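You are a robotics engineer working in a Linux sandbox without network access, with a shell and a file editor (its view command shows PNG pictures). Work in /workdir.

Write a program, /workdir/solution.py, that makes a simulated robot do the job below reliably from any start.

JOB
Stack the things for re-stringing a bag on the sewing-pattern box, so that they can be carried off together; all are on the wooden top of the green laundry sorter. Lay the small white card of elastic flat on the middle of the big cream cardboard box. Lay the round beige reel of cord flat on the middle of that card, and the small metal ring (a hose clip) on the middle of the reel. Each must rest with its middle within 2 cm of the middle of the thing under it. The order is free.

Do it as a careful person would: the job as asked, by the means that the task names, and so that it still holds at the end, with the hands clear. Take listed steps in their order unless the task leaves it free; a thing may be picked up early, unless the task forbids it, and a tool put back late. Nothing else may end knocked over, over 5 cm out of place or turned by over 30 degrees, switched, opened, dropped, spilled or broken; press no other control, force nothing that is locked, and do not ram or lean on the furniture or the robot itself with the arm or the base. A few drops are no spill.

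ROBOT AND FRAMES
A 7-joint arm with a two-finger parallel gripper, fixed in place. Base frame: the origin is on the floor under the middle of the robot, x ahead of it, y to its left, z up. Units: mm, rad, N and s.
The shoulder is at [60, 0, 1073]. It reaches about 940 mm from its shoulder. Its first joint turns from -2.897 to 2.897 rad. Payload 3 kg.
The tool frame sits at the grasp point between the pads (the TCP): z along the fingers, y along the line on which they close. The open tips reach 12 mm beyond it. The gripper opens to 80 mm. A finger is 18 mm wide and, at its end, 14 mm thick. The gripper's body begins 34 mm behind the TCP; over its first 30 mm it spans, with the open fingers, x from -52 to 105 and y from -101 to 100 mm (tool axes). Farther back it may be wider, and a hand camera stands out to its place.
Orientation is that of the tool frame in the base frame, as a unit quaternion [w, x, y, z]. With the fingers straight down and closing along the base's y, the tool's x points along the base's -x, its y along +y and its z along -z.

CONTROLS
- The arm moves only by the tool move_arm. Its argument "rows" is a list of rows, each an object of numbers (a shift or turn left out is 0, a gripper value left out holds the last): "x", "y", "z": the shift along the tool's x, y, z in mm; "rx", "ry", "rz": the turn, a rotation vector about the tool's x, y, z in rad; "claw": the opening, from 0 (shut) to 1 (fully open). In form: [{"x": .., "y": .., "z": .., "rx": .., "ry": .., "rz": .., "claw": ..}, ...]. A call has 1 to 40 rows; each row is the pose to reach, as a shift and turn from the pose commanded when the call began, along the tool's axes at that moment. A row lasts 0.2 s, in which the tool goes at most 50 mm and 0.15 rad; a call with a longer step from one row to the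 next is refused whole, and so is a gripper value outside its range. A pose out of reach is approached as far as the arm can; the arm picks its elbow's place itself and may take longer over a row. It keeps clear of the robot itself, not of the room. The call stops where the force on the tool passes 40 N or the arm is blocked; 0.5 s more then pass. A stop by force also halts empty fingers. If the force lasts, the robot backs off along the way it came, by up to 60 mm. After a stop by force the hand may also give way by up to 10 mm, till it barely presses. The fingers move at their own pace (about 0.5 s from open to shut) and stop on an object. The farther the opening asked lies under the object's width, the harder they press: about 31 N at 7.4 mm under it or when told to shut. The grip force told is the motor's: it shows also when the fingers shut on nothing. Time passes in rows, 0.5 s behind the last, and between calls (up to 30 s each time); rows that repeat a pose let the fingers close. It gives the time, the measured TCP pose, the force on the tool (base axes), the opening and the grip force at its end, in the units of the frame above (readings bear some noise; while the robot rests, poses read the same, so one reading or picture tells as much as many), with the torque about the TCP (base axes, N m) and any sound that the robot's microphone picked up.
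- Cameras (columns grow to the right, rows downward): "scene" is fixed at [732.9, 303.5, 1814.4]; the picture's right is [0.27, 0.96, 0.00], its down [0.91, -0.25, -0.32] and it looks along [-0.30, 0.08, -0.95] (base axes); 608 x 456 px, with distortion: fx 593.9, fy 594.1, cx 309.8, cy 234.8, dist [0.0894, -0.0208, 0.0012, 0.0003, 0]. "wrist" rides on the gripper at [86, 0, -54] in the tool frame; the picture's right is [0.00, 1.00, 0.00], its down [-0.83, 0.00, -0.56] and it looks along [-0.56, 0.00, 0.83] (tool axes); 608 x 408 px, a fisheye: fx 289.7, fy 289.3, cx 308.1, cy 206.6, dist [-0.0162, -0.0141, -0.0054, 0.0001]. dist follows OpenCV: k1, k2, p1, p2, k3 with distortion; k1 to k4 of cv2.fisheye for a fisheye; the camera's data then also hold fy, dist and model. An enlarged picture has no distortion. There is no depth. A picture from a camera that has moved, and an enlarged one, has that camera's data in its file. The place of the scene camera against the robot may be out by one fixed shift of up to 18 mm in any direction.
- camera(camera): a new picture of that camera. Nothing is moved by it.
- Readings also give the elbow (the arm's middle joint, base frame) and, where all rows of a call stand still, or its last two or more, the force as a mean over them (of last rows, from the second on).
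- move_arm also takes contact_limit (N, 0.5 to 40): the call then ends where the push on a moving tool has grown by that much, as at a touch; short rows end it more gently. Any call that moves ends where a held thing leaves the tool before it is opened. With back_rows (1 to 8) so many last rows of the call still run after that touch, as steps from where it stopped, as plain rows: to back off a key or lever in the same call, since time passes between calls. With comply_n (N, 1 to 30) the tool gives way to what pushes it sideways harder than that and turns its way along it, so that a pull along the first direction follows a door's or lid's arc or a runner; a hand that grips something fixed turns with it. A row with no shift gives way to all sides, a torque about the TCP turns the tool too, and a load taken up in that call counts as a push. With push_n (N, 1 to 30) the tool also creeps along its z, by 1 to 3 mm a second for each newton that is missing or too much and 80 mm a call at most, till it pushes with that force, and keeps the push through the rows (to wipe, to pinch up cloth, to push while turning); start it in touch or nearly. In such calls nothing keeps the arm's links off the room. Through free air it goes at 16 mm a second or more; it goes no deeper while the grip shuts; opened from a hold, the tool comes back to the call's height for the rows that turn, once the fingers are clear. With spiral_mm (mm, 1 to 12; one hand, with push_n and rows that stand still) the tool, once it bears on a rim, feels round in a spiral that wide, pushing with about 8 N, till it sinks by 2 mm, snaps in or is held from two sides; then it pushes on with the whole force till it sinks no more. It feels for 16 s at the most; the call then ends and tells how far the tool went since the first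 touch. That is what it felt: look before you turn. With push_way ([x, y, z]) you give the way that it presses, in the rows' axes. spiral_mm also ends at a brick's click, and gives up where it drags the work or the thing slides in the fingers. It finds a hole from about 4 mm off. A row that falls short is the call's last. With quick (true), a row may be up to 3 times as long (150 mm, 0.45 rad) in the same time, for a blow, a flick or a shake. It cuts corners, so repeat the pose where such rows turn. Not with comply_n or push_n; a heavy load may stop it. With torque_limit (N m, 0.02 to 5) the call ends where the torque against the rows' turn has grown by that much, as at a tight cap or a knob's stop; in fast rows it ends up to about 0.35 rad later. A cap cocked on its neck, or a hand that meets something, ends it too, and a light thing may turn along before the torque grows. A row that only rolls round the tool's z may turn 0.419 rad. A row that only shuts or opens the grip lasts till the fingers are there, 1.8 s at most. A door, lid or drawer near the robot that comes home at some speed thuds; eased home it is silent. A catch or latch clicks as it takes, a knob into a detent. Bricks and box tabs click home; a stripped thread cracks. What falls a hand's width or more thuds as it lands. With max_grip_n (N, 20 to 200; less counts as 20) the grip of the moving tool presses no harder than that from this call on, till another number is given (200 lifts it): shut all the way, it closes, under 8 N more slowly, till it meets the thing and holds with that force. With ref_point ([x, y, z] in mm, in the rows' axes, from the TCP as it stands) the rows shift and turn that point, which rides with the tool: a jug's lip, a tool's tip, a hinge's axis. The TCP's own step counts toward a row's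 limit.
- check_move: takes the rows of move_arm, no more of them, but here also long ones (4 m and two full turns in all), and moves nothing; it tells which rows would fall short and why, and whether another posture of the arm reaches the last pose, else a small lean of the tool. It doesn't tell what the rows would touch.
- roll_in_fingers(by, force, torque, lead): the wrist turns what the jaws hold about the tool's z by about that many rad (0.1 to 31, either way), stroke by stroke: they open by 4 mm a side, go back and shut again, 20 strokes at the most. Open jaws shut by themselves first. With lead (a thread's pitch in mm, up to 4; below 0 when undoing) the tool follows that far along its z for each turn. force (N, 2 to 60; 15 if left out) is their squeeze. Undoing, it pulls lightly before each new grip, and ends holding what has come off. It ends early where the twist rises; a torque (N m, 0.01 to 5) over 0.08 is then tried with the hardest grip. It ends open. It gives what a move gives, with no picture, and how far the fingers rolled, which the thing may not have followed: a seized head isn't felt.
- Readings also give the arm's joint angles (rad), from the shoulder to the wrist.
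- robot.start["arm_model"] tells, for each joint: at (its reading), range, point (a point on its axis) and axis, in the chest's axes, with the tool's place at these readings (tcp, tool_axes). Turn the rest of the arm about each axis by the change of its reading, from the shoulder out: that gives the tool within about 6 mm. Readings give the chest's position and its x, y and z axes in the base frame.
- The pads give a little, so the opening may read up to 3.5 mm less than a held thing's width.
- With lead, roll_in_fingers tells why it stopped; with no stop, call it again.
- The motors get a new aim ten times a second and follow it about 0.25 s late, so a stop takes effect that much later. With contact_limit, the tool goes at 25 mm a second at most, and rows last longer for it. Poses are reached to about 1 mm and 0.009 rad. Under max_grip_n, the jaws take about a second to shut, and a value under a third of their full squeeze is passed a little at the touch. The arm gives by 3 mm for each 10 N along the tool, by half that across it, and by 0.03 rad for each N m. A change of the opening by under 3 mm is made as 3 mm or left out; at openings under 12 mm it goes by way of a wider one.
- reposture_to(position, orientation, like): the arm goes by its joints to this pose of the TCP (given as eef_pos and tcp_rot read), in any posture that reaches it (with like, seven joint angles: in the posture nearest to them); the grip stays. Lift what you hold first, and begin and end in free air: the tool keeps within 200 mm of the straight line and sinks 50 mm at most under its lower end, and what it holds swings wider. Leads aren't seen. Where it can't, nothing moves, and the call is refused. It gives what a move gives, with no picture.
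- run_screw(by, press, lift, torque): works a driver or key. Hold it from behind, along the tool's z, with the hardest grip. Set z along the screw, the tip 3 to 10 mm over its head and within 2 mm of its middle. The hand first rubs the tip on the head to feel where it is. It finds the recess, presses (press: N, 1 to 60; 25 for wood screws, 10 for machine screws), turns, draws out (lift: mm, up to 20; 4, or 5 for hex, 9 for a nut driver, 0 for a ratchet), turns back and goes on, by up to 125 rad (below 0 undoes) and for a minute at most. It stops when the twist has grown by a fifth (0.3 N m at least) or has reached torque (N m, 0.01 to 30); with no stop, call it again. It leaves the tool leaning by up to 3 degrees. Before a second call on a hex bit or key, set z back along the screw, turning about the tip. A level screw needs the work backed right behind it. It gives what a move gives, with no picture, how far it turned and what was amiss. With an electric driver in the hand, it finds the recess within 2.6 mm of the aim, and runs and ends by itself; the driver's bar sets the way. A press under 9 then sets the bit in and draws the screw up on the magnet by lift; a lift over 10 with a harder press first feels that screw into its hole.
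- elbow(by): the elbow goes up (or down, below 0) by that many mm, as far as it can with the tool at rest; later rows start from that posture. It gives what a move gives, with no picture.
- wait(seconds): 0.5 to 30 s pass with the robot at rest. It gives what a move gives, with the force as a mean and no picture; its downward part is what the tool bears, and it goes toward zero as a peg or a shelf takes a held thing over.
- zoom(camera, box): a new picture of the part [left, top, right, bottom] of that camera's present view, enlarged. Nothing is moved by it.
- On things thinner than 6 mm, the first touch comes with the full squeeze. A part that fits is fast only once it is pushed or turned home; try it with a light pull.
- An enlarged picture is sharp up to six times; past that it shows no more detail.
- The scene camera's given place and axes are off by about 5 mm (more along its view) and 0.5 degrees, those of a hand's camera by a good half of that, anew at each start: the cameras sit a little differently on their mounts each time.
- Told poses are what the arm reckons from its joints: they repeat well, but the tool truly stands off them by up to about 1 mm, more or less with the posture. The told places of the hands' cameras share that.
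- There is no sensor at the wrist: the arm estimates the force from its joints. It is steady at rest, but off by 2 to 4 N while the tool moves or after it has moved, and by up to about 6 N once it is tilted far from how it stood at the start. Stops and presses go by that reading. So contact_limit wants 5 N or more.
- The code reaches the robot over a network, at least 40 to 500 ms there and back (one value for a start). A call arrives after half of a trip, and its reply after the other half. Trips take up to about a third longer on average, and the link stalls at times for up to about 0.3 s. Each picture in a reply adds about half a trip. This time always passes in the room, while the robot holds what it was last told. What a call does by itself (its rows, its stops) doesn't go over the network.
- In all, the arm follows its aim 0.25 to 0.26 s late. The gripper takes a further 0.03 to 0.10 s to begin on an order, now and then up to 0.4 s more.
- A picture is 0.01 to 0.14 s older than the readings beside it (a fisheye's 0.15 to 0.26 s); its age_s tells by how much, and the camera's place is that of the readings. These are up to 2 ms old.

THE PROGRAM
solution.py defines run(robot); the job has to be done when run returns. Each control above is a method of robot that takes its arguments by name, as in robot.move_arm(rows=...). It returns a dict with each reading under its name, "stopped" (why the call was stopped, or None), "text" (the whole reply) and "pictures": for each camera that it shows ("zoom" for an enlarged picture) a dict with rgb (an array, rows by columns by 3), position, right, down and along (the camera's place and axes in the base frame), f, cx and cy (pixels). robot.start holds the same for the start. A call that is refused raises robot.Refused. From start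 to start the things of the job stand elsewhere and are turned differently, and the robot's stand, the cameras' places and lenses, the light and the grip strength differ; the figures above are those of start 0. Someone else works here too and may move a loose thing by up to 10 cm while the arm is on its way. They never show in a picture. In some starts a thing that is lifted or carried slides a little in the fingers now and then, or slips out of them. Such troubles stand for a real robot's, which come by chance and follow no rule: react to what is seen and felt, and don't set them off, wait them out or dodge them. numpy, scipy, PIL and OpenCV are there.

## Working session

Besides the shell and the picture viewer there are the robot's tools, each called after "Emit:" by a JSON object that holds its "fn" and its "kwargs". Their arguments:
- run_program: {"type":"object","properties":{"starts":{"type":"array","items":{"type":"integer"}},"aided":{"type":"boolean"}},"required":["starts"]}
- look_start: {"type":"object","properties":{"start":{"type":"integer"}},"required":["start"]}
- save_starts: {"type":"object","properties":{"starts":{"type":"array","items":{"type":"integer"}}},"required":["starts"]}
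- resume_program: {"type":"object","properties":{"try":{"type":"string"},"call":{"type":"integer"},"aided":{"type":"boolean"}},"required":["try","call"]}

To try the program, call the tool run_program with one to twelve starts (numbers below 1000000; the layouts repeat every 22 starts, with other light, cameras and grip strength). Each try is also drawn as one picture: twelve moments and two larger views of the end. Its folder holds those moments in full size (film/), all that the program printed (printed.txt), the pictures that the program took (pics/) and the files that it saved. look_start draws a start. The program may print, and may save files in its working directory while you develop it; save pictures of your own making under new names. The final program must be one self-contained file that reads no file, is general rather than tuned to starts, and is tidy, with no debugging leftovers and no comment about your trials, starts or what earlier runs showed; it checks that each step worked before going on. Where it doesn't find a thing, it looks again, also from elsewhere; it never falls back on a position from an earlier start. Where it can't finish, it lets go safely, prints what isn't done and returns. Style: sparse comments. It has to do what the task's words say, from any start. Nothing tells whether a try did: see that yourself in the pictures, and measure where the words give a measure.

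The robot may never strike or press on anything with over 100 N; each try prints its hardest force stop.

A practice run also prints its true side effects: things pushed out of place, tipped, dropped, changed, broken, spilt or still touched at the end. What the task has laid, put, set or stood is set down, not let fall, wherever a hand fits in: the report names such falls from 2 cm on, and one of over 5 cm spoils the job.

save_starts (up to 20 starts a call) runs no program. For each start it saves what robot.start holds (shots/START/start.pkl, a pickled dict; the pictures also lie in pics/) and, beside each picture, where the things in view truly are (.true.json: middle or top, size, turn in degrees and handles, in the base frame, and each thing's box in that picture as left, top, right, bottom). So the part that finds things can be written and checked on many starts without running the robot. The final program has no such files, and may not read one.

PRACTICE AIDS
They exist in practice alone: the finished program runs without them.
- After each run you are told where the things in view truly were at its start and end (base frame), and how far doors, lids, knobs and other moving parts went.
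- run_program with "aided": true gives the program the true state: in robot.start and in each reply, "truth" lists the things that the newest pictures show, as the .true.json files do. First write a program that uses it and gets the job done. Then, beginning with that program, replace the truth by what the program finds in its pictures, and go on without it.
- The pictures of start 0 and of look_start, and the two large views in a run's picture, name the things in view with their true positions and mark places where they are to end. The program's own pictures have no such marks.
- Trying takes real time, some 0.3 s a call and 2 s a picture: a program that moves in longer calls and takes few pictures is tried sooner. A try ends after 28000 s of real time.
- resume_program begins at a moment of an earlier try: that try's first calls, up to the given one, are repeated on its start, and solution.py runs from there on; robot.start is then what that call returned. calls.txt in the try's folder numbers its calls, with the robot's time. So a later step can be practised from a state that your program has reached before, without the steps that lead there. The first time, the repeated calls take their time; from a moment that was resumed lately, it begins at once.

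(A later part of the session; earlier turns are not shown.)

```bash
cd /workdir && cat src/a_vision.py
```

```text
"""Stack the card of elastic, the reel of cord and the hose clip on the sewing-pattern box.

The scene camera gives rough places and the wrist camera exact ones. A hand pose is
[x, y, z, heading, lean]: the wrist camera looks along the heading, and a positive lean
swings the fingertips that way. Lengths are in mm, angles in rad.
"""
import copy
import itertools
from dataclasses import dataclass, replace

import cv2
import numpy as np
from scipy import ndimage
from scipy.optimize import least_squares
from scipy.spatial.transform import Rotation

BOX, CARD, REEL, CLIP, DISH = "pattern box", "card of elastic", "reel of cord", "hose clip", "dish"
STACK = [BOX, CARD, REEL, CLIP]

SORTER_HEIGHT = 868.0
SORTER_DEPTH = 411.0
WALL_GAP = 3.0
CARTON_HEIGHT = 160.0
CARTON_BAND = 26.0  # the purple cartons have a pale band at their foot


class Trouble(Exception):
    """A step did not work."""


class Lost(Trouble):
    """A thing cannot be found from anywhere."""


def unit(angle):
    return np.stack([np.cos(angle), np.sin(angle)], -1)


def turned(xy, angle):
    c, s = np.cos(angle), np.sin(angle)
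    return np.stack([c * xy[..., 0] - s * xy[..., 1], s * xy[..., 0] + c * xy[..., 1]], -1)


def at_height(xy, z):
    return np.concatenate([xy, np.broadcast_to(z, xy.shape[:-1])[..., None]], -1)


def square_grid(centre, half, step):
    ticks = np.arange(-round(half / step), round(half / step) + 1) * step
    return np.stack(np.meshgrid(ticks, ticks), -1) + centre


def combinations(*axes):
    return np.array(list(itertools.product(*axes)), float)


def length(v):
    return np.linalg.norm(v, axis=-1)


# ---------------------------------------------------------------- the things

def line(a, b, z, count):
    """Edge points (x, y, z, nx, ny) from a to b; the normal points to the brighter, left side."""
    a, b = np.array(a, float), np.array(b, float)
    points = a + (b - a) * ((np.arange(count) + 0.5) / count)[:, None]
    return np.hstack([at_height(points, z), np.tile(turned(b - a, np.pi / 2) / length(b - a), (count, 1))])


def rectangle(left, right, low, high, z, spacing, inside):
    corners = np.array([(left, low), (right, low), (right, high), (left, high)], float)[::inside]
    return np.vstack([line(a, b, z, max(1, round(length(b - a) / spacing)))
                      for a, b in zip(corners, np.roll(corners, -1, 0))])


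def ellipse(centre, radii, z, count, inside):
    rays = unit(np.arange(count) * 2 * np.pi / count)
    normals = -inside * rays / radii
    return np.hstack([at_height(centre + rays * radii, z), normals / length(normals)[:, None]])


# Tones, as weights of the logarithms of red, green and blue.
BLUE, RED = (0.0, 0.0, 1.0), (1.0, 0.0, 0.0)
WHITENESS = (-1.0, -1.5, 2.5)
PALENESS = (-0.7, 0.0, 1.7)
CREAMINESS = (-1.0, 2.0, 0.0)
WOODINESS = (1.0, 0.0, -1.0)
PURPLENESS = (0.3, -1.0, 0.7)
BRIGHT, DARK = 1, -1


@dataclass(frozen=True)
class Mark:
    """Edges that show in one tone; unsigned ones may be brighter on either side."""
    edges: np.ndarray
    tone: tuple = BLUE
    signed: bool = True


@dataclass(frozen=True)
class Shape:
    half: tuple
    height: float
    round: bool
    marks: list
    step: float  # of the grid on which it is searched for
    yaws: tuple = (0.0,)
    enough: float = 0.55


CARD_END = np.vstack([line((25, 26), (25, 42), 5.6, 5), line((25, 42.5), (-25, 42.5), 5.6, 16),
                      line((-25, 42), (-25, 26), 5.6, 5)])
CARD_SIDE = line((26.3, -22), (26.3, 22), 5.6, 10)
HALF_TURN = (-1, -1, 1, -1, -1)
SHAPES = {
    BOX: Shape((110, 80), 70, False, [
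        Mark(np.vstack([rectangle(-110, 110, -57.6, 80, 70, 10, BRIGHT),
                        rectangle(-72.6, 72.6, 48, 72, 70, 10, DARK),
                        ellipse((0, -35.2), (30.8, 19.2), 70, 32, DARK)]))],
        5.0, np.radians(range(0, 360, 4)), enough=0.76),
    CARD: Shape((26.5, 42.5), 10, False, [
        Mark(np.vstack([CARD_END, CARD_END * HALF_TURN, CARD_SIDE, CARD_SIDE * HALF_TURN]), PALENESS)],
        2.0, np.radians(range(0, 180, 5)), enough=0.76),
    REEL: Shape((32, 32), 20, True, [
        Mark(np.vstack([ellipse((0, 0), (22.2, 22.2), 20, 48, DARK),
                        ellipse((0, 0), (4.8, 4.8), 20, 16, DARK)]), PALENESS),
        Mark(ellipse((0, 0), (31.7, 31.7), 20, 36, BRIGHT), PALENESS, signed=False)], 1.5),
    CLIP: Shape((13.2, 13.2), 9, True, [
        Mark(np.vstack([ellipse((0, 0), (13.1, 13.1), 9, 48, BRIGHT),
                        ellipse((0, 0), (11.7, 11.7), 9, 48, DARK)]), PALENESS)], 0.6),
    DISH: Shape((55, 55), 24, True, [Mark(ellipse((0, 0), (54.5, 54.5), 24, 60, BRIGHT))], 3.0),
}
# From afar the clip's thin rim is lost, and it shows as a dark spot.
CLIP_SPOT = replace(SHAPES[CLIP], marks=[Mark(ellipse((0, 0), (12.5, 12.5), 5, 32, DARK), RED)], step=2.0)
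CARD_ON_LID = replace(SHAPES[CARD], enough=0.55, marks=[
    Mark(rectangle(-26, 26, -24.5, 24.5, 7.5, 5, BRIGHT), WHITENESS),
    Mark(np.vstack([CARD_END, CARD_END * HALF_TURN]), signed=False)])


@dataclass
class Block:
    """An upright prism with a rounded rectangle for its plan."""
    xy: np.ndarray
    yaw: float
    half: tuple
    top: float
    rounding: float = 0.0

    def beside(self, xy):
        d = np.abs(turned(xy - self.xy, -self.yaw)) - self.half + self.rounding
        return length(np.maximum(d, 0)) + np.minimum(d.max(-1), 0) - self.rounding

    def distance(self, points):
        side, over = self.beside(points[..., :2]), points[..., 2] - self.top
        return np.where((side > 0) & (over > 0), np.hypot(side, over), np.maximum(side, over))


@dataclass
class Thing:
    name: str
    xy: np.ndarray
    foot: float
    yaw: float = 0.0
    score: float = 0.0  # by how much it matched better than needed

    @property
    def shape(self):
        return SHAPES[self.name]

    @property
    def top(self):
        return self.foot + self.shape.height

    @property
    def block(self):
        return Block(self.xy, self.yaw, self.shape.half, self.top, self.shape.half[0] * self.shape.round)

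    def hull(self, margin=0.0):
        rim = unit(np.arange(24) * np.pi / 12)
        if not self.shape.round:
            rim /= np.abs(rim).max(1, keepdims=True)
        rim = self.xy + turned(rim * np.add(self.shape.half, margin), self.yaw)
        return np.vstack([at_height(rim, self.foot), at_height(rim, self.top)])


@dataclass
class Worktop:
    """The sorter's top as a strip; the heading points across it, to the wall."""
    heading: float
    front: float

    def depth(self, xy):
        return xy @ unit(self.heading) - self.front

    def along(self, xy):
        return xy @ unit(self.heading + np.pi / 2)

    def point(self, depth, along):
        return turned(np.stack([self.front + depth, along], -1), self.heading)

    def holds(self, xy, margin=0.0):
        return np.abs(self.depth(xy) - SORTER_DEPTH / 2) < SORTER_DEPTH / 2 - margin


# ---------------------------------------------------------------- seeing

class View:
    """A picture with its camera, and a mask of the pixels that can be trusted."""

    def __init__(self, picture):
        self.lens = picture
        self.position = np.array(picture["position"], float)
        self.axes = np.array([picture[k] for k in ("right", "down", "along")], float)
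        self.rgb = np.asarray(picture["rgb"], np.float32)
        self.tones = {}
        self.open = np.ones(self.rgb.shape[:2], np.uint8)
        if picture.get("model") == "fisheye":
            v, u = np.indices(self.open.shape)
            self.open[np.hypot(u - picture["cx"], v - picture["cy"]) > 0.49 * self.open.shape[1]] = 0

    def pixels(self, points):
        x, y, z = np.moveaxis((points - self.position) @ self.axes.T, -1, 0)
        lens, k = self.lens, self.lens.get("dist")
        if lens.get("model") == "fisheye":
            r = np.hypot(x, y) + 1e-9
            t = np.minimum(np.arctan2(r, z), 1.5)
            s = t * (1 + k[0] * t ** 2 + k[1] * t ** 4 + k[2] * t ** 6 + k[3] * t ** 8) / r
            a, b = x * s, y * s
        else:
            z = np.maximum(z, 1e-3)
            a, b = np.clip(x / z, -5, 5), np.clip(y / z, -5, 5)
            if k is not None:
                r = np.minimum(a * a + b * b, 2.0)
                s = 1 + k[0] * r + k[1] * r ** 2 + k[4] * r ** 3
                a, b = (a * s + 2 * k[2] * a * b + k[3] * (r + 2 * a * a),
                        b * s + 2 * k[3] * a * b + k[2] * (r + 2 * b * b))
        return np.stack([lens["cx"] + lens["f"] * a, lens["cy"] + lens.get("fy", lens["f"]) * b],
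                        -1).astype(np.float32)

    def remounted(self, shift, turn=(0, 0, 0)):
        view = copy.copy(self)
        view.position, view.axes = self.position + shift, Rotation.from_rotvec(turn).apply(self.axes)
        return view

    def pixel_size(self, point):
        return length(point - self.position) / self.lens["f"]

    def without(self, bodies):
        """The same view with these convex bodies, each a set of points, masked out."""
        view = copy.copy(self)
        view.open = self.open.copy()
        for points in bodies:
            if ((points - self.position) @ self.axes[2]).max() > 0:
                cv2.fillConvexPoly(view.open, cv2.convexHull(np.round(self.pixels(points)).astype(np.int32)), 0)
        return view

    def shows(self, pixels):
        return cv2.remap(self.open, pixels, None, cv2.INTER_NEAREST)

    def tone(self, weights, blur):
        blur = round(float(np.clip(blur, 0.5, 5)) * 4) / 4
        if (weights, blur) not in self.tones:
            self.tones[weights, blur] = np.log(cv2.GaussianBlur(self.rgb, (0, 0), blur) + 8) @ np.float32(weights)
        return self.tones[weights, blur]

    def slopes(self, weights, grid, z):
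        """The tone's gradient over a level grid, softly normalised, and where it is known."""
        points = at_height(grid, z)
        step = length(grid[0, 1] - grid[0, 0])
        pixels = self.pixels(points)
        tone = self.tone(weights, 0.4 * step / self.pixel_size(points.mean((0, 1))))
        flat = cv2.GaussianBlur(sample(tone, pixels), (0, 0), 0.7)
        known = cv2.erode(self.shows(pixels), np.ones((3, 3), np.uint8)).astype(np.float32)
        slope = np.stack(np.gradient(flat)[::-1], -1)
        return slope * (known / np.hypot(length(slope), 0.04))[..., None], known


def sample(image, pixels):
    return cv2.remap(image, pixels, None, cv2.INTER_LINEAR, borderMode=cv2.BORDER_REPLICATE)


def pattern_search(score, start, steps, rounds):
    """Maximise a vectorised score by trying all neighbours and halving the steps."""
    moves = combinations(*[(0, -s, s) if s else (0,) for s in steps])
    best = np.array(start, float)
    for _ in range(rounds):
        scores = score(best + moves)
        best = best + moves[scores.argmax()]
        if scores.argmax() == 0:
            moves = moves / 2
    return best, float(scores.max())


LEAST_SHOWN = 0.4


def doubled(vectors):
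    """Vectors with their angles doubled, so that opposite ones become equal."""
    x, y = vectors[..., 0], vectors[..., 1]
    return np.stack([x * x - y * y, 2 * x * y], -1)


def candidates(view, shape, foot, centre, radius, allowed, count):
    """The poses (x, y, foot, yaw) on a grid where the shape's edges fit best."""
    edges = np.vstack([mark.edges for mark in shape.marks])
    pad = int(length(edges[:, :2]).max() / shape.step) + 2
    grid = square_grid(centre, radius + pad * shape.step, shape.step)
    fields = []
    for mark in shape.marks:
        slope, known = view.slopes(mark.tone, grid, foot + mark.edges[0, 2])
        fields.append(slope if mark.signed else doubled(slope))
    grid = grid[pad:-pad, pad:-pad]

    def correlate(field, points, values):
        kernel = np.zeros((2 * pad + 1, 2 * pad + 1) + field.shape[2:], np.float32)
        u, v = np.round(points / shape.step).astype(int).T + pad
        np.add.at(kernel, (v, u), values / len(edges))
        return cv2.matchTemplate(field, kernel, cv2.TM_CCORR)

    best, best_yaw = np.zeros(grid.shape[:2], np.float32), np.zeros(grid.shape[:2])
    for yaw in shape.yaws:
        fit = 0
        for mark, field in zip(shape.marks, fields):
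            normals = turned(mark.edges[:, 3:], yaw)
            fit += correlate(field, turned(mark.edges, yaw), normals if mark.signed else doubled(normals))
        fit /= np.sqrt(np.maximum(correlate(known, turned(edges, yaw), 1.0), LEAST_SHOWN))
        best_yaw[fit > best] = yaw
        best = np.maximum(best, fit)
    best *= allowed(grid)
    v, u = np.nonzero((best == ndimage.maximum_filter(best, 7)) & (best > 0.15))
    return [(*grid[v[i], u[i]], foot, best_yaw[v[i], u[i]]) for i in np.argsort(-best[v, u])[:count]]


def edge_fit(view, shape, poses, gap, blur):
    """For each pose (x, y, foot, yaw): how well the edges in sight show, from -1 to 1."""
    fits, shown = [], []
    for mark in shape.marks:
        xy = poses[:, None, :2] + turned(mark.edges, poses[:, 3:])
        z = poses[:, 2:3] + mark.edges[:, 2]
        ahead, left, behind, right = [
            view.pixels(at_height(xy + gap * turned(mark.edges[:, 3:], poses[:, 3:] + k * np.pi / 2), z))
            for k in range(4)]
        tone = view.tone(mark.tone, blur)
        across = sample(tone, ahead) - sample(tone, behind)
        along = sample(tone, left) - sample(tone, right)
        rise = across if mark.signed else np.abs(across) - np.abs(along)
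        shown.append(view.shows(ahead) & view.shows(behind))
        fits.append(shown[-1] * rise / np.sqrt(across ** 2 + 4 * along ** 2 + 0.1 ** 2))
    return np.hstack(fits).mean(1) / np.maximum(np.hstack(shown).mean(1), LEAST_SHOWN)


def refined(view, name, pose, shape):
    pixel = view.pixel_size(np.add(pose[:3], (0, 0, shape.height)))
    for gap in (shape.step, min(shape.step, max(1.5 * pixel, 1.3))):
        steps = np.array([1, 1, 0, (not shape.round) / max(shape.half)]) * gap / 2
        pose, score = pattern_search(lambda p: edge_fit(view, shape, p, gap, 0.5 * gap / pixel), pose, steps, 8)
    return Thing(name, pose[:2], pose[2], pose[3], score - shape.enough)


def matches(view, name, foot, centre, radius, allowed=lambda xy: True, shape=None, count=5):
    """Places where the thing may stand at this height, the likeliest first."""
    shape = shape or SHAPES[name]
    found = [refined(view, name, pose, shape)
             for pose in candidates(view, shape, foot, centre, radius, allowed, count)]
    return sorted(found, key=lambda thing: -thing.score)


LID_GRID = square_grid(np.zeros(2), 108, 1.0)[30:-30]


def lid_darkness(view, box):
    """How much darker than its surroundings each spot of the lid is, and where that shows."""
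    pixels = view.pixels(at_height(box.xy + turned(LID_GRID, box.yaw), box.top))
    tone = sample(view.tone(CREAMINESS, 0.75), pixels)
    return ndimage.maximum_filter(tone, 45) - tone, view.shows(pixels) > 0


def lid_print(view, box):
    darkness, shown = lid_darkness(view, box)
    return ndimage.binary_erosion(shown & (darkness > 0.85))


def card_on_lid(view, box, printed):
    """The white card hardly stands out on the lid, so it is also found by the print that it hides."""
    darkness, shown = lid_darkness(view, box)
    keep = printed & shown & (LID_GRID % 2 == 0).all(-1)
    hidden = np.clip((0.75 - darkness[keep]) / 0.15, -1, 1)
    if (hidden > 0).sum() < 12:
        return []
    plate = CARD_END[0, 2]
    spots = box.xy + turned(LID_GRID[keep], box.yaw)
    spots += (view.position[:2] - spots) * plate / (view.position[2] - box.top)
    middle = np.median(spots[hidden > 0], 0)
    near = length(spots - middle) < 90
    spots, hidden = spots[near], hidden[near] / np.maximum(hidden[near], 0).sum()

    def covers(poses):
        inside = np.abs(turned(spots - poses[:, None, :2], poses[:, 3:])) < CARD_ON_LID.half
        return inside.all(-1) @ hidden

    places = at_height(square_grid(middle, 42, 3.0).reshape(-1, 2), box.top)
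    poses = np.vstack([at_height(places, yaw) for yaw in CARD_ON_LID.yaws])
    poses = poses[np.argsort(-np.concatenate([covers(part) for part in np.array_split(poses, 40)]))[:400]]
    blur = 1.0 / view.pixel_size(at_height(middle, box.top))

    def fit(poses):
        return (covers(poses) + edge_fit(view, CARD_ON_LID, poses, 1.8, blur)) / 2

    pose, score = max((pattern_search(fit, pose, (1.5, 1.5, 0, 0.04), 10)
                       for pose in poses[np.argsort(-fit(poses))[:6]]), key=lambda result: result[1])
    return [Thing(CARD, pose[:2], box.top, pose[3], score - CARD_ON_LID.enough)]


def housing_yaw(view, clip):
    """The direction in which the clip's screw housing sticks out."""
    yaws = np.radians(np.arange(0, 360, 4))[:, None]
    patch = turned(combinations(np.linspace(13.8, 16, 4), np.linspace(-4, 4, 7)), yaws)
    paleness = sample(view.tone(PALENESS, 1.0), view.pixels(at_height(clip.xy + patch, clip.top)))
    return float(yaws[paleness.mean(1).argmax(), 0])


def find_worktop(views, centre, headings, fronts):
    """The strip, of the sorter's depth, whose edges best part the wood from its surroundings."""
    grid = square_grid(centre, 600, 3.0)
    slope = np.array([view.slopes(WOODINESS, grid, SORTER_HEIGHT)[0] for view in views])
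    strong = length(slope) > 0.3
    grid, slope = np.broadcast_to(grid - centre, slope.shape)[strong], slope[strong]
    bins = np.arange(-900, 901)
    best = (0.0, None)
    for heading in headings:
        across = slope @ unit(heading)
        votes = np.histogram(grid @ unit(heading), bins - 0.5, weights=across ** 3)[0]
        votes = ndimage.gaussian_filter1d(votes, 2.0)
        fit = np.interp(fronts, bins[:-1], votes) - np.interp(fronts + SORTER_DEPTH, bins[:-1], votes)
        if fit.max() > best[0]:
            best = (fit.max(), Worktop(heading, centre @ unit(heading) + fronts[fit.argmax()]))
    return best[1]


def find_cartons(views, worktop, centre):
    """Blocks for the tall purple cartons: places whose foot and top look purple in every view."""
    grid = square_grid(centre, 750, 3.0)
    possible, seen = worktop.holds(grid), False
    for view in views:
        purple = (view.tone(PURPLENESS, 1.2) > 0.25).astype(np.uint8)
        purple = cv2.morphologyEx(purple & view.open, cv2.MORPH_OPEN, np.ones((3, 3), np.uint8))
        purple = cv2.morphologyEx(purple, cv2.MORPH_CLOSE, np.ones((15, 15), np.uint8))
        purple = cv2.dilate(purple, np.ones((3, 3), np.uint8))
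        for height in (CARTON_HEIGHT - 2, CARTON_BAND):
            pixels = view.pixels(at_height(grid, SORTER_HEIGHT + height))
            hit = cv2.remap(purple, pixels, None, cv2.INTER_NEAREST) > 0
            possible &= hit | (view.shows(pixels) == 0)
        seen = seen | hit
    taken = ndimage.binary_opening(possible & seen, np.ones((3, 3)))
    groups, count = ndimage.label(ndimage.binary_dilation(taken, iterations=8))
    blocks = []
    for group in range(1, count + 1):
        cells = grid[taken & (groups == group)].astype(np.float32)
        if len(cells) > 60:
            middle, size, degrees = cv2.minAreaRect(cells)
            blocks.append(Block(np.array(middle), np.radians(degrees), np.array(size) / 2 + 2,
                                SORTER_HEIGHT + CARTON_HEIGHT))
    return blocks


# The outline of a black finger pad as the wrist camera sees it: tool x, y from the pad's face, z.
PAD_OUTLINE = np.array([(8.8, 2.0, 9.7), (8.8, 9.0, 9.7), (8.8, 9.0, -5.5), (-8.8, 9.0, -5.5), (-8.8, 2.0, -5.5)])


def mounting_error(view, tcp, tool, opening, box):
    """The wrist camera's shift and turn on its mount (tool axes), from the finger pads and the box's lid."""
    share = np.linspace(0.15, 0.85, 8)[:, None]
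    pads, pad_ways = [], []
    for side in (-1, 1):
        corners = ((PAD_OUTLINE + (0, opening / 2, 0)) * (1, side, 1))[::side]
        for a, b in zip(corners, corners[1:]):
            pads.append(a + share * (b - a))
            pad_ways.append(np.tile((b - a) / length(b - a), (len(share), 1)))
    pads, pad_ways = tool.apply(np.vstack(pads)) + tcp, tool.apply(np.vstack(pad_ways))
    edges = box.shape.marks[0].edges
    ways = np.vstack([pad_ways, at_height(turned(edges[:, 3:5], box.yaw - np.pi / 2), 0.0)])
    spread = np.array([3, 3, 3, 0.006, 0.006, 0.006, 10, 10, 0.05])

    def project(x, ahead=0.0):
        lid = at_height(box.xy + x[6:8] + turned(edges[:, :2], box.yaw + x[8]), box.top)
        return view.remounted(*tool.apply(x[:6].reshape(2, 3))).pixels(np.vstack([pads, lid]) + ahead * ways)

    x, tone = np.zeros(9), view.tone((0, 0.5, 0.5), 0.7)
    for reach in (14, 6, 3):
        normals = turned(project(x, 1.0) - project(x), -np.pi / 2)
        normals /= length(normals)[:, None]
        scans = (project(x)[:, None] + normals[:, None] * np.linspace(-reach, reach, 41)[:, None]).astype(np.float32)
        rise = ndimage.gaussian_filter1d(sample(tone, scans), 14 / reach, axis=1, order=1) * 20 / reach
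        found = scans[np.arange(len(scans)), rise.argmax(1)]
        clear = (rise.max(1) > 0.05) & ((np.arange(len(scans)) < len(pads)) | view.shows(scans).all(1))

        def misfit(y):
            return np.r_[((project(y * spread) - found) * normals).sum(1)[clear], 0.5 * y]

        fit = least_squares(misfit, x / spread, loss="cauchy", f_scale=reach / 4,
                            jac=lambda y: np.array([misfit(y + d) - misfit(y) for d in 0.02 * np.eye(9)]).T / 0.02)
        x = fit.x * spread
    plausible = np.abs(fit.x).max() < 5 and np.median(np.abs(fit.fun)) < 0.8
    return x[:6].reshape(2, 3) if plausible else None
```

```bash
cd /workdir && cat src/b_arm.py src/c_job.py
```

```text
# ---------------------------------------------------------------- the arm

FULL_OPENING = 80.0
UPPER_ARM, FOREARM, FOREARM_BEND = 326.6, 392.8, 0.212
WRIST_BACK, WRIST_SIDE = 207.0, 88.0
EASY_STRETCH, MOST_STRETCH = 675.0, 712.0
ROLL_MARGIN = 0.3

# Boxes in the tool frame, as ranges of x, y and z.
HAND_BODY = [((-23, 23), (-103, 103), (-64, -33)), ((-31, 31), (-102, 104), (-126, -64))]
HAND_FITTINGS = [
    ((-53, -24), (-18, 18), (-82, -41)),
    ((24, 80), (-10, 10), (-98, -66)),
    ((-85, 0), (-90, 0), (-155, -108)),
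    ((-45, 45), (-45, 45), (-290, -126)),
]
CAMERA_BODY = ((-12.5, 12.5), (-16, 16), (-24, 0))
CAMERA_PLACE, CAMERA_TILT = (86, 0, -54), Rotation.from_euler("y", -0.595)


def finger_boxes(opening):
    inner = opening / 2
    return [(x, sorted((side * (inner + near), side * (inner + far))), z) for side in (-1, 1)
            for x, near, far, z in (((-9, 9), 0, 15, (-5, 12)), ((-11, 11), 6, 27, (-34, -5)))]


def surface(boxes, spacing):
    points = []
    for box in boxes:
        lattice = combinations(*[np.linspace(a, b, int((b - a) / spacing) + 2) for a, b in box])
        points.append(lattice[(lattice[..., None] == np.array(box)).any((1, 2))])
    return np.vstack(points)


HAND_POINTS = np.vstack([surface(HAND_BODY + HAND_FITTINGS, 12),
                         CAMERA_TILT.apply(surface([CAMERA_BODY], 12)) + CAMERA_PLACE])


def orientation(poses):
    poses = np.asarray(poses)
    return Rotation.from_euler("ZY", np.stack([poses[..., 3], np.pi - poses[..., 4]], -1))


def carried(poses, points):
    """Points of the tool frame in the base frame, for each pose."""
    return points @ orientation(poses).as_matrix().transpose(0, 2, 1) + poses[:, None, :3]


def raised(pose, by):
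    return pose + np.array([0, 0, by, 0, 0])


def tip_depth(lean):
    return 12 * np.cos(lean) + 9 * np.abs(np.sin(lean))


def wrapped(angle, period=2 * np.pi):
    return (angle + period / 2) % period - period / 2


def between(start, end, step, turn):
    count = int(max(length((end - start)[:3]) / step, length((end - start)[3:]) / turn)) + 1
    return np.linspace(start, end, count + 1)[1:]


class Arm:
    """The robot's controls in terms of hand poses, and a model of its reach."""

    def __init__(self, robot):
        self.robot = robot
        self.reading = robot.start
        model = robot.start["arm_model"]
        self.shoulder = np.add(robot.start["chest position"], model["point"][0])
        self.roll_range = np.add(model["range"][-1], (ROLL_MARGIN, -ROLL_MARGIN))

    @property
    def position(self):
        return np.array(self.reading["eef_pos"], float)

    @property
    def rotation(self):
        return Rotation.from_quat(np.roll(self.reading["tcp_rot"], -1))

    @property
    def opening(self):
        return self.reading["opening"]

    @property
    def pose(self):
        _, y, z = self.rotation.as_matrix().T
        rough = self.bearing(self.position) - self.reading["joint angles"][-1]
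        heading = rough + wrapped(np.arctan2(-y[0], y[1]) - rough)
        return np.array([*self.position, heading, np.arctan2(z[:2] @ unit(heading), -z[2])])

    def is_at(self, pose, within, angle):
        miss = np.abs(pose - self.pose)
        return length(miss[:3]) < within and miss[3:].max() < angle

    def bearing(self, points):
        return np.arctan2(points[..., 1] - self.shoulder[1], points[..., 0] - self.shoulder[0])

    def unwound(self, xy, headings):
        """The same headings, by whole turns nearest to the middle of the last joint's range."""
        middle = self.bearing(xy) - self.roll_range.mean()
        return middle + wrapped(headings - middle)

    def posture(self, poses):
        """The wrist's and the elbow's places and the last joint's angle, with the elbow up."""
        x, y, z = orientation(poses).as_matrix().transpose(2, 0, 1)
        forward = at_height(unit(self.bearing(poses)), 0.0)
        for _ in range(5):
            side = forward - z * (forward * z).sum(1, keepdims=True)
            side /= length(side)[:, None]
            wrist = poses[:, :3] - WRIST_BACK * z - WRIST_SIDE * side
            span, outward = length(wrist - self.shoulder), unit(self.bearing(wrist))
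            fold = np.arccos(np.clip((span ** 2 + FOREARM ** 2 - UPPER_ARM ** 2) / (2 * span * FOREARM), -1, 1))
            pitch = np.arcsin((wrist[:, 2] - self.shoulder[2]) / span) - fold
            forward = at_height(outward * np.cos(pitch - FOREARM_BEND)[:, None], np.sin(pitch - FOREARM_BEND))
        elbow = wrist - FOREARM * at_height(outward * np.cos(pitch)[:, None], np.sin(pitch))
        rough = self.bearing(poses) - poses[:, 3]
        return wrist, elbow, rough + wrapped(np.arctan2((side * y).sum(1), -(side * x).sum(1)) - rough)

    def stretch(self, poses):
        """From shoulder to wrist; endless where the last joint cannot turn so far."""
        wrist, _, roll = self.posture(poses)
        turnable = (roll > self.roll_range[0]) & (roll < self.roll_range[1])
        return np.where(turnable, length(wrist - self.shoulder), np.inf)

    def rows(self, poses):
        back = self.rotation.inv()
        steps = np.hstack([back.apply(poses[:, :3] - self.position), (back * orientation(poses)).as_rotvec()])
        return [dict(zip(("x", "y", "z", "rx", "ry", "rz"), step.tolist())) for step in steps]

    def follow(self, poses, **limits):
        """Returns why the arm stopped early, or None."""
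        for part in np.array_split(poses, len(poses) // 25 + 1):
            self.reading = self.robot.move_arm(rows=self.rows(np.vstack([part, part[-1]])), **limits)
            if self.reading["stopped"]:
                break
        return self.reading["stopped"]

    def move(self, goal, step=40.0, turn=0.12, **limits):
        return self.follow(between(self.pose, goal, step, turn), **limits)

    def set_opening(self, opening, **limits):
        rows = [{"claw": float(np.clip(opening / FULL_OPENING, 0, 1))}] * 3
        self.reading = self.robot.move_arm(rows=rows, **limits)


# ---------------------------------------------------------------- what is known of the room

class World:
    """The latest known places of the things, kept up to date from pictures."""

    def __init__(self):
        self.things = {}
        self.worktop = None
        self.cartons = []
        self.printed = None

    def riders(self, name):
        """The things that rest on this one, directly or not."""
        base = self.things.get(name)
        return [t for t in self.things.values()
                if base and t.foot >= base.top - 1 and base.block.beside(t.xy) < 5]

    def resting_height(self, name, xy):
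        height = np.where(self.worktop.holds(xy, -15), SORTER_HEIGHT, 0.0)
        for lower in STACK[:STACK.index(name)] if name in STACK else []:
            if lower in self.things:
                height = np.maximum(height, self.things[lower].top * (self.things[lower].block.beside(xy) < 0))
        return height

    def search(self, view, name, centre, radius, shape=None):
        """Matches on the worktop and on whatever the thing could lie on, the likeliest first."""
        clutter = [t.block for t in self.things.values() if t.name == DISH != name] + self.cartons

        def allowed(foot):
            return lambda xy: np.all([self.resting_height(name, xy) == foot]
                                     + [block.beside(xy) > 0 for block in clutter], 0)

        found = []
        for foot in np.unique(self.resting_height(name, square_grid(centre, radius, 8.0))):
            if name == CARD and foot > SORTER_HEIGHT:
                found += [] if self.printed is None else card_on_lid(view, self.things[BOX], self.printed)
            elif foot:
                found += matches(view, name, foot, centre, radius, allowed(foot), shape)
        return sorted(found, key=lambda thing: -thing.score)

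    def refind(self, view, name, radius, centre=None):
        """Look for a thing, by default round its last place; note and return it if it shows."""
        old, riders = self.things.get(name), self.riders(name)
        view = view.without([rider.hull(2) for rider in riders])
        found = self.search(view, name, old.xy if centre is None else centre, radius)
        if not found or found[0].score < 0:
            return None
        new = self.things[name] = found[0]
        if name == CLIP:
            new.yaw = housing_yaw(view, new)
        if name == BOX:
            for rider in riders:
                turn = new.yaw - old.yaw
                self.things[rider.name] = replace(rider, xy=new.xy + turned(rider.xy - old.xy, turn),
                                                  yaw=rider.yaw + turn)
        return new

    def obstacles(self, without):
        wall = Block(self.worktop.point(SORTER_DEPTH + WALL_GAP + 500, 0.0), self.worktop.heading, (500, 5000), 5000)
        return [wall] + self.cartons + [t.block for t in self.things.values() if t.name != without]

    def free_spots(self, thing):
        """Places on the worktop with room for the hand all round, the nearest first."""
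        depth, along = combinations(np.arange(70, 260, 30), np.arange(-360, 361, 30)).T
        spots = self.worktop.point(depth, along + self.worktop.along(self.things[BOX].xy))
        room = np.min([block.beside(spots) - (125 if block.top > SORTER_HEIGHT + 35 else 80)
                       for block in self.obstacles(thing.name)], 0)
        limits = [self.worktop.along(block.xy) for block in self.obstacles(None)[1:]]
        spots = spots[(room > 0) & (self.worktop.along(spots) > min(limits)) & (self.worktop.along(spots) < max(limits))]
        return spots[np.argsort(length(spots - thing.xy))]


# ---------------------------------------------------------------- planning

TIP_GAP = 1.5
HOVER = 75.0
SET_DOWN_HOVER = 35.0
LEAST_CLEARANCE, AMPLE_CLEARANCE = 6.0, 26.0
LEANS = np.radians(np.arange(-45, 31, 5))
SAFE_HEIGHT = SORTER_HEIGHT + CARTON_HEIGHT + 45


def approach_opening(thing):
    return min(FULL_OPENING, 2 * thing.shape.half[0] + 22)


def pinches_elastic(thing, headings):
    """Whether the fingers would stand on the card's ends and close lengthwise, on the elastic alone."""
    return (thing.name == CARD) & (np.abs(wrapped(headings - thing.yaw, np.pi)) < np.pi / 4)


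@dataclass
class Hold:
    """A thing as it lay, and the pose in which the hand took it."""
    thing: Thing
    grasp: np.ndarray

    @property
    def ahead(self):
        """From the TCP to the thing's middle; sideways the fingers centre it."""
        return (self.thing.xy - self.grasp[:2]) @ unit(self.grasp[3])

    def at(self, pose):
        return replace(self.thing, xy=pose[:2] + self.ahead * unit(pose[3]),
                       foot=self.thing.foot + pose[2] - self.grasp[2], yaw=self.thing.yaw + pose[3] - self.grasp[3])

    def poses_to_set(self, xy, foot, headings):
        tcp = at_height(xy - self.ahead * unit(headings), foot + self.grasp[2] - self.thing.foot)
        return np.column_stack([tcp, headings, np.full(len(headings), self.grasp[4])])

    @property
    def points(self):
        return orientation(self.grasp).inv().apply(self.at(self.grasp).hull() - self.grasp[:3])


class Planner:
    """Chooses poses and paths that are in reach and clear of the room."""

    def __init__(self, arm, world):
        self.arm, self.world = arm, world

    def clearance(self, poses, opening, without=None, level=0.0, load=None):
        """Least distance to anything; the fingers may come near what is no higher than the level."""
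        wrist, elbow, _ = self.arm.posture(poses)
        forearm = np.linspace(wrist, elbow, 6, axis=1)
        hand = carried(poses, HAND_POINTS)
        tips = surface(finger_boxes(opening), 9)
        tips = carried(poses, tips if load is None else np.vstack([tips, load]))
        gaps = [2 * (hand[..., 2].min(1) - SORTER_HEIGHT) - LEAST_CLEARANCE]
        for block in self.world.obstacles(without):
            gaps.append(block.distance(forearm).min(1) - 70)
            if block.beside(poses[:, :2]).min() < 300:
                gaps.append(block.distance(hand).min(1))
                if block.top > level + 1:
                    gaps.append(block.distance(tips).min(1) + 3)
        return np.min(gaps, 0)

    def room(self, poses, hold):
        extras = {"without": hold.thing.name, "load": hold.points} if hold else {}
        return self.clearance(np.atleast_2d(poses), self.arm.opening, **extras).min()

    def cost(self, poses, hover, thing, level):
        """How awkward it is to come down to each pose; endless where it cannot be done."""
        stretch = np.maximum(self.arm.stretch(poses), self.arm.stretch(raised(poses, hover)))
        cost = np.full(len(poses), np.inf)
        near = stretch < MOST_STRETCH
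        if near.any():
            clearance = self.clearance(poses[near], approach_opening(thing), thing.name, level)
            cost[near] = (np.where(clearance < LEAST_CLEARANCE, np.inf, 0)
                          + (np.maximum(AMPLE_CLEARANCE - clearance, 0) / 8) ** 2
                          + (np.maximum(stretch[near] - EASY_STRETCH, 0) / 20) ** 2)
        return cost

    def headings(self, xy):
        return self.arm.unwound(xy, self.world.worktop.heading + np.radians(np.arange(0, 360, 10)))

    def set_down(self, hold, xy, foot, heading):
        """The best pose to set the held thing down there, and its cost."""
        poses = hold.poses_to_set(xy, foot, np.r_[heading, self.headings(xy)])
        cost = self.cost(poses, SET_DOWN_HOVER, hold.thing, foot) + 0.3 * np.abs(poses[:, 3] - heading)
        return poses[cost.argmin()], cost.min()

    def grasps(self, thing):
        """Poses in which the fingers would close on the thing, and how little each is liked."""
        headings, ahead, aside = self.headings(thing.xy), [0], [0]
        if thing.name == CARD:
            headings = self.arm.unwound(thing.xy, thing.yaw + np.arange(4) * np.pi / 2)
            ahead, aside = [0, -12, 12], [0, -6, 6]
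        if thing.name == CLIP:  # keep the pads off the screw housing
            headings = headings[np.abs(wrapped(headings - thing.yaw, np.pi)) < np.radians(36)]
        heading, lean, ahead, aside = combinations(headings, LEANS, ahead, aside).T
        pinch = pinches_elastic(thing, heading)
        xy = thing.xy + turned(np.column_stack([ahead, aside]), heading)
        z = thing.foot + np.where(pinch, CARD_END[0, 2], TIP_GAP) + tip_depth(lean)
        dislike = (lean / 0.35) ** 2 + (ahead / 12) ** 2 + (aside / 6) ** 2 + pinch * (3 + (lean / 0.2) ** 2)
        return np.column_stack([xy, z, heading, lean]), dislike

    def grasp(self, thing, xy, foot):
        """The best pose to take the thing in so that it can be set down there, or None."""
        poses, cost = self.grasps(thing)
        cost += self.cost(poses, HOVER, thing, thing.foot) + 0.3 * np.abs(poses[:, 3] - self.arm.pose[3])
        if self.arm.position[2] < thing.foot + HOVER + 40:  # hovering already: keep this way of holding
< truncated lines 334-436 >
...iew, CLIP, centre, radius, CLIP_SPOT)[:3]:
            if self.world.refind(self.wrist_view(self.enlarged("wrist", view, spot, 55)), CLIP, 35, spot.xy):
                return self.things[CLIP]
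        return self.world.refind(view, CLIP, min(radius, NEARBY), centre)

    def look_in_scene(self, name, view):
        """Find a thing roughly, anywhere in a scene picture."""
        centre = self.things[BOX].xy
        if name != CLIP:
            return self.world.refind(view, name, 700, centre)
        for spot in self.world.search(view, CLIP, centre, 700, CLIP_SPOT)[:5]:
            close = View(self.enlarged("scene", view, spot, 50))
            if self.world.refind(close.remounted(view.position - close.position), CLIP, 20, spot.xy):
                return self.things[CLIP]
        return None

    def stand_back(self, side):
        """Take the arm out of the scene camera's view of the worktop."""
        bearing = self.world.worktop.heading + 0.6 * side
        self.travel(np.array([*(self.arm.shoulder[:2] + 340 * unit(bearing)), SAFE_HEIGHT + 30, bearing, 0.0]))

    def look_over(self, xy, turn=0.0):
        """Take a picture from above this place, and bring its surroundings up to date."""
        self.travel(self.planner.overlook(xy, turn))
        view = self.wrist_view()
        self.refresh(view, (BOX, CARD, REEL, DISH), 300)
        self.note_room(view)
        return view

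    def refresh(self, view, names, within):
        for name in names:
            held = self.hold and self.hold.thing.name == name
            if name in self.things and not held and length(self.things[name].xy - self.arm.position[:2]) < within:
                self.look_for(name, view)

    def note_room(self, view):
        self.overviews.append(view.without([thing.hull(5) for thing in self.things.values()]))
        worktop = self.world.worktop
        centre = worktop.point(SORTER_DEPTH / 2, worktop.along(self.arm.position[:2]))
        self.world.worktop = find_worktop(self.overviews[:12], centre,
                                          worktop.heading + np.radians(np.arange(-1.2, 1.3, 0.2)),
                                          np.arange(-30, 30) - SORTER_DEPTH / 2) or worktop
        self.world.cartons = find_cartons(self.overviews[-6:], self.world.worktop, centre)

    def survey(self):
        """Rough places of everything from the scene camera."""
        if self.arm.position[2] < SAFE_HEIGHT:
            self.arm.move(raised(self.arm.pose, SAFE_HEIGHT - self.arm.position[2]))
        view = View(self.robot.start["pictures"]["scene"])
        for turn in (0.0, 0.7, -1.4, None):
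            aim = view.position + view.axes[2] * (SORTER_HEIGHT - view.position[2]) / view.axes[2, 2]
            found = matches(view, BOX, SORTER_HEIGHT, aim[:2], 650)
            if found and found[0].score > 0:
                break
            if turn is None:
                raise Trouble(f"the {BOX} is nowhere to be seen")
            bearing = self.arm.bearing(self.arm.position) + turn
            self.arm.move(np.array([*(self.arm.shoulder[:2] + 340 * unit(bearing)), SAFE_HEIGHT + 30, bearing, 0.0]))
            view = View(self.picture("scene"))
        box = self.things[BOX] = found[0]
        headings = self.arm.bearing(box.xy) + np.radians(np.arange(-80, 80, 0.5))
        self.world.worktop = find_worktop([view], box.xy, headings, np.arange(-SORTER_DEPTH, 0))
        self.world.cartons = find_cartons([view], self.world.worktop, box.xy)
        for name in (DISH, CARD, REEL, CLIP):
            self.look_in_scene(name, view)

    def calibrate(self):
        """Above the bare lid: find how the wrist camera sits, and note the lid's print."""
        for turn in (0.0, 0.5, -0.5, 1.0):
            self.travel(self.planner.overlook(self.things[BOX].xy, turn))
            view = self.wrist_view()
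            found = matches(view, BOX, SORTER_HEIGHT, self.things[BOX].xy, NEARBY)
            mount = mounting_error(view, self.arm.position, self.arm.rotation, self.arm.opening,
                                   found[0]) if found else None
            if mount is None:
                continue
            view = view.remounted(*self.arm.rotation.apply(mount))
            box = self.look_for(BOX, view)
            if box and self.arm.is_at(self.planner.overlook(box.xy, turn), 60, np.pi):
                self.mount, self.world.printed = mount, lid_print(view, box)
                self.overviews.append(view.without([box.hull(5)]))
                self.look_over(self.world.worktop.point(30.0, self.world.worktop.along(box.xy)))
                return
        raise Trouble(f"the wrist camera does not show the {BOX}")

    def locate(self, name):
        """Get a near sight of a thing: where it was, where the scene camera shows it, or anywhere."""
        for turn in (0.0, 0.9):
            if name in self.things and self.look_for(name, self.look_over(self.things[name].xy, turn)):
                return
        self.things.pop(name, None)
        for side in (-1, 1):
            self.stand_back(side)
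            view, box = View(self.picture("scene")), self.things[BOX]
            seen = matches(view, BOX, box.foot, box.xy, 40)
            if seen and seen[0].score > 0:
                view = view.remounted(at_height(box.xy - seen[0].xy, 0.0))
            if self.look_in_scene(name, view) and self.look_for(name, self.look_over(self.things[name].xy)):
                return
            self.things.pop(name, None)
        worktop = self.world.worktop
        for along, depth in combinations(np.arange(-450, 451, 180), (100, 280)):
            spot = worktop.point(depth, along + worktop.along(self.arm.shoulder[:2]))
            if self.look_for(name, self.look_over(spot), spot, 170):
                return
        raise Lost(f"the {name} is nowhere to be seen")

    # Moving

    def travel(self, goal):
        for corner in self.planner.route(goal, self.hold):
            if self.arm.is_at(corner, 2.5, 0.02):
                continue
            step = np.clip(self.planner.room(corner, self.hold), 10, 30 if self.hold else 40)
            stopped = self.arm.move(corner, step)
            self.check_hold()
            if stopped or not self.arm.is_at(corner, 15, 0.1):
                raise Trouble(f"the arm did not get where it was sent ({stopped})")

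    def lower_to(self, pose, step, force):
        """Go down to the pose; True if a touch, felt twice at the same height, ended it."""
        for _ in range(6):
            before = self.arm.position[2]
            stopped = self.arm.move(pose, step, contact_limit=force)
            self.check_hold()
            if not stopped:
                return False
            if before - self.arm.position[2] < 2 or self.arm.position[2] - pose[2] < 7:
                break
        return True

    def rise(self, by):
        self.arm.move(raised(self.arm.pose, by), 12)
        self.check_hold()

    def check_hold(self):
        if self.hold and abs(self.arm.opening + 1 - 2 * self.hold.thing.shape.half[0]) > 8:
            lost, self.hold = self.hold.at(self.arm.pose), None
            self.things[lost.name] = replace(lost, foot=max(self.world.resting_height(lost.name, lost.xy), SORTER_HEIGHT))
            raise Trouble(f"the {lost.name} is not in the fingers")

    # Handling

    def pick(self, name, xy, foot):
        """Take a thing in a way that lets the hand set it down at that place."""
        self.laid.discard(name)
        self.arm.set_opening(approach_opening(self.things[name]))
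        for looks in range(6):
            thing = self.things[name]
            grasp = self.planner.grasp(thing, xy, foot)
            if grasp is None:
                raise Trouble(f"the hand does not fit round the {name}")
            if looks and self.arm.is_at(raised(grasp, HOVER), 15, 0.2):
                break
            self.travel(raised(grasp, HOVER))
            view = self.wrist_view()
            self.refresh(view, [BOX], 260)
            if not self.look_for(name, view):
                raise Trouble(f"the {name} is no longer where it was")
        else:
            raise Trouble(f"the {name} does not keep still")
        self.travel(raised(grasp, HOVER))
        if self.lower_to(raised(grasp, thing.shape.height + 6), 5, BUMP_FORCE):
            raise Trouble(f"the hand met something above the {name}")
        now = self.world.refind(self.wrist_view(), name, NEARBY)
        if now and length(now.xy - thing.xy) > 6:
            raise Trouble(f"the {name} has been moved")
        self.things[name] = thing
        if pinches_elastic(thing, grasp[3]):
            self.lower_to(raised(grasp, -4), 1.5, TOUCH_FORCE)
        else:
            self.lower_to(grasp, 3, TOUCH_FORCE)
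        if self.arm.position[2] > grasp[2] + 2.5:
            raise Trouble(f"the fingers came down on something at the {name}")
        self.arm.set_opening(0, max_grip_n=GRIP_FORCE[name])
        self.hold = Hold(thing, self.arm.pose)
        self.check_hold()
        self.rise(25)

    def set_down(self, pose):
        """Lower the held thing until it bears on something, then let go."""
        self.travel(raised(pose, 16))
        if not self.lower_to(raised(pose, -5), 1.5, TOUCH_FORCE) and self.arm.position[2] < pose[2] - 3.5:
            raise Trouble(f"nothing bears the {self.hold.thing.name}")
        self.release(self.hold.at(pose).foot)

    def release(self, foot):
        thing, self.hold = replace(self.hold.at(self.arm.pose), foot=foot), None
        self.things[thing.name] = thing
        self.arm.set_opening(approach_opening(thing))
        self.rise(SET_DOWN_HOVER)

    def lay_on(self, under):
        name = self.hold.thing.name
        for looks in range(6):
            target = self.things[under]
            pose, cost = self.planner.set_down(self.hold, target.xy, target.top, self.arm.pose[3])
            if not np.isfinite(cost):
                raise Trouble(f"the {name} cannot be brought to the {under} in this grip")
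            if looks and self.arm.is_at(raised(pose, SET_DOWN_HOVER), 12, 0.2):
                self.set_down(pose)
                self.laid.add(name)
                return
            self.travel(raised(pose, SET_DOWN_HOVER))
            if not self.sees_base(under, self.wrist_view()):
                if not self.sees_base(under, self.look_over(self.things[BOX].xy)):
                    raise Trouble(f"the {under} is no longer where it was")
        raise Trouble(f"the {under} does not keep still")

    def sees_base(self, name, view):
        if not self.look_for(BOX, view):
            return False
        return name == BOX or (self.look_for(name, view) and self.is_centred(name, CENTRED))

    def put_aside(self, spots):
        for xy in spots:
            pose, cost = self.planner.set_down(self.hold, xy, SORTER_HEIGHT, self.arm.pose[3])
            if np.isfinite(cost):
                self.travel(raised(pose, 25))
                self.set_down(pose)
                return
        raise Trouble(f"there is no room to put the {self.hold.thing.name} down")

    def move_aside(self, name):
        for xy in self.world.free_spots(self.things[name])[:12:3]:
            if self.planner.grasp(self.things[name], xy, SORTER_HEIGHT) is not None:
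                self.pick(name, xy, SORTER_HEIGHT)
                self.put_aside([xy])
                return
        raise Trouble(f"the hand does not fit round the {name}")

    def let_go(self):
        """Get the hand empty and clear without dropping anything."""
        if self.hold:
            try:
                self.rise(20)
                self.put_aside(self.world.free_spots(self.hold.thing))
            except Trouble as trouble:
                print(f"{trouble}.")
        if self.hold:
            pose = self.arm.pose
            self.arm.move(raised(pose, SORTER_HEIGHT - self.hold.at(pose).foot - 3), 3, contact_limit=BUMP_FORCE)
            self.release(self.hold.at(self.arm.pose).foot)
        if self.arm.opening > 5 and self.arm.reading["gripper_force"] > 5:
            self.arm.set_opening(self.arm.opening + 12)
        self.rise(np.clip(SAFE_HEIGHT - self.arm.position[2], 0, 40))

    # Stacking

    def is_centred(self, name, within):
        thing, under = self.things.get(name), self.things.get(STACK[STACK.index(name) - 1])
        return bool(thing and under) and abs(thing.foot - under.top) < 2 and length(thing.xy - under.xy) < within

    def unfinished(self):
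        """Look at the stack; the things that do not yet lie well in it, the lowest first."""
        for turn in (0.0, 0.8, -0.8):
            self.travel(self.planner.overlook(self.things[BOX].xy, turn))
            view = self.wrist_view()
            unseen = [name for name in STACK
                      if (name == BOX or name in self.laid) and not self.look_for(name, view)]
            if not unseen:
                break
        self.note_room(view)
        for level, name in enumerate(STACK[1:], 1):
            covered = bool(self.world.riders(name))
            if (name not in self.laid or (name in unseen and not covered)
                    or not self.is_centred(name, CENTRED if covered else WELL_CENTRED)):
                self.laid -= set(STACK[level:])
                return STACK[level:]
        return []

    def advance(self, name):
        """Lay this thing on the stack, or first clear away what hinders that."""
        level = STACK.index(name)
        in_the_way = [t for t in self.world.riders(name) + self.world.riders(BOX) if t.name in STACK[level + 1:]]
        if in_the_way:
            name = max(in_the_way, key=lambda t: t.foot).name
        self.locate(name)
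        thing, under = self.things[name], self.things[STACK[level - 1]]
        if any(carton.beside(thing.xy) < 150 for carton in self.world.cartons):
            self.look_over(thing.xy - 110 * unit(self.world.worktop.heading))
        if in_the_way or self.planner.grasp(self.things[name], under.xy, under.top) is None:
            self.move_aside(name)
        else:
            self.pick(name, under.xy, under.top)
            self.lay_on(under.name)

    def stack(self):
        self.survey()
        self.calibrate()
        to_do = STACK[1:]
        for _ in range(MOST_STEPS):
            try:
                if self.laid:
                    to_do = self.unfinished()
                if not to_do:
                    return
                self.advance(to_do[0])
            except Lost:
                raise
            except Trouble as trouble:
                print(f"Trying again: {trouble}.")
                self.let_go()
        raise Trouble("too many tries")


def run(robot):
    job = Job(robot)
    try:
        job.stack()
        print("Done: the card, the reel and the hose clip are stacked on the box.")
    except (Trouble, robot.Refused) as trouble:
        print(f"Not done ({trouble}). Not stacked: {', '.join(n for n in STACK[1:] if n not in job.laid)}.")
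        job.let_go()
```

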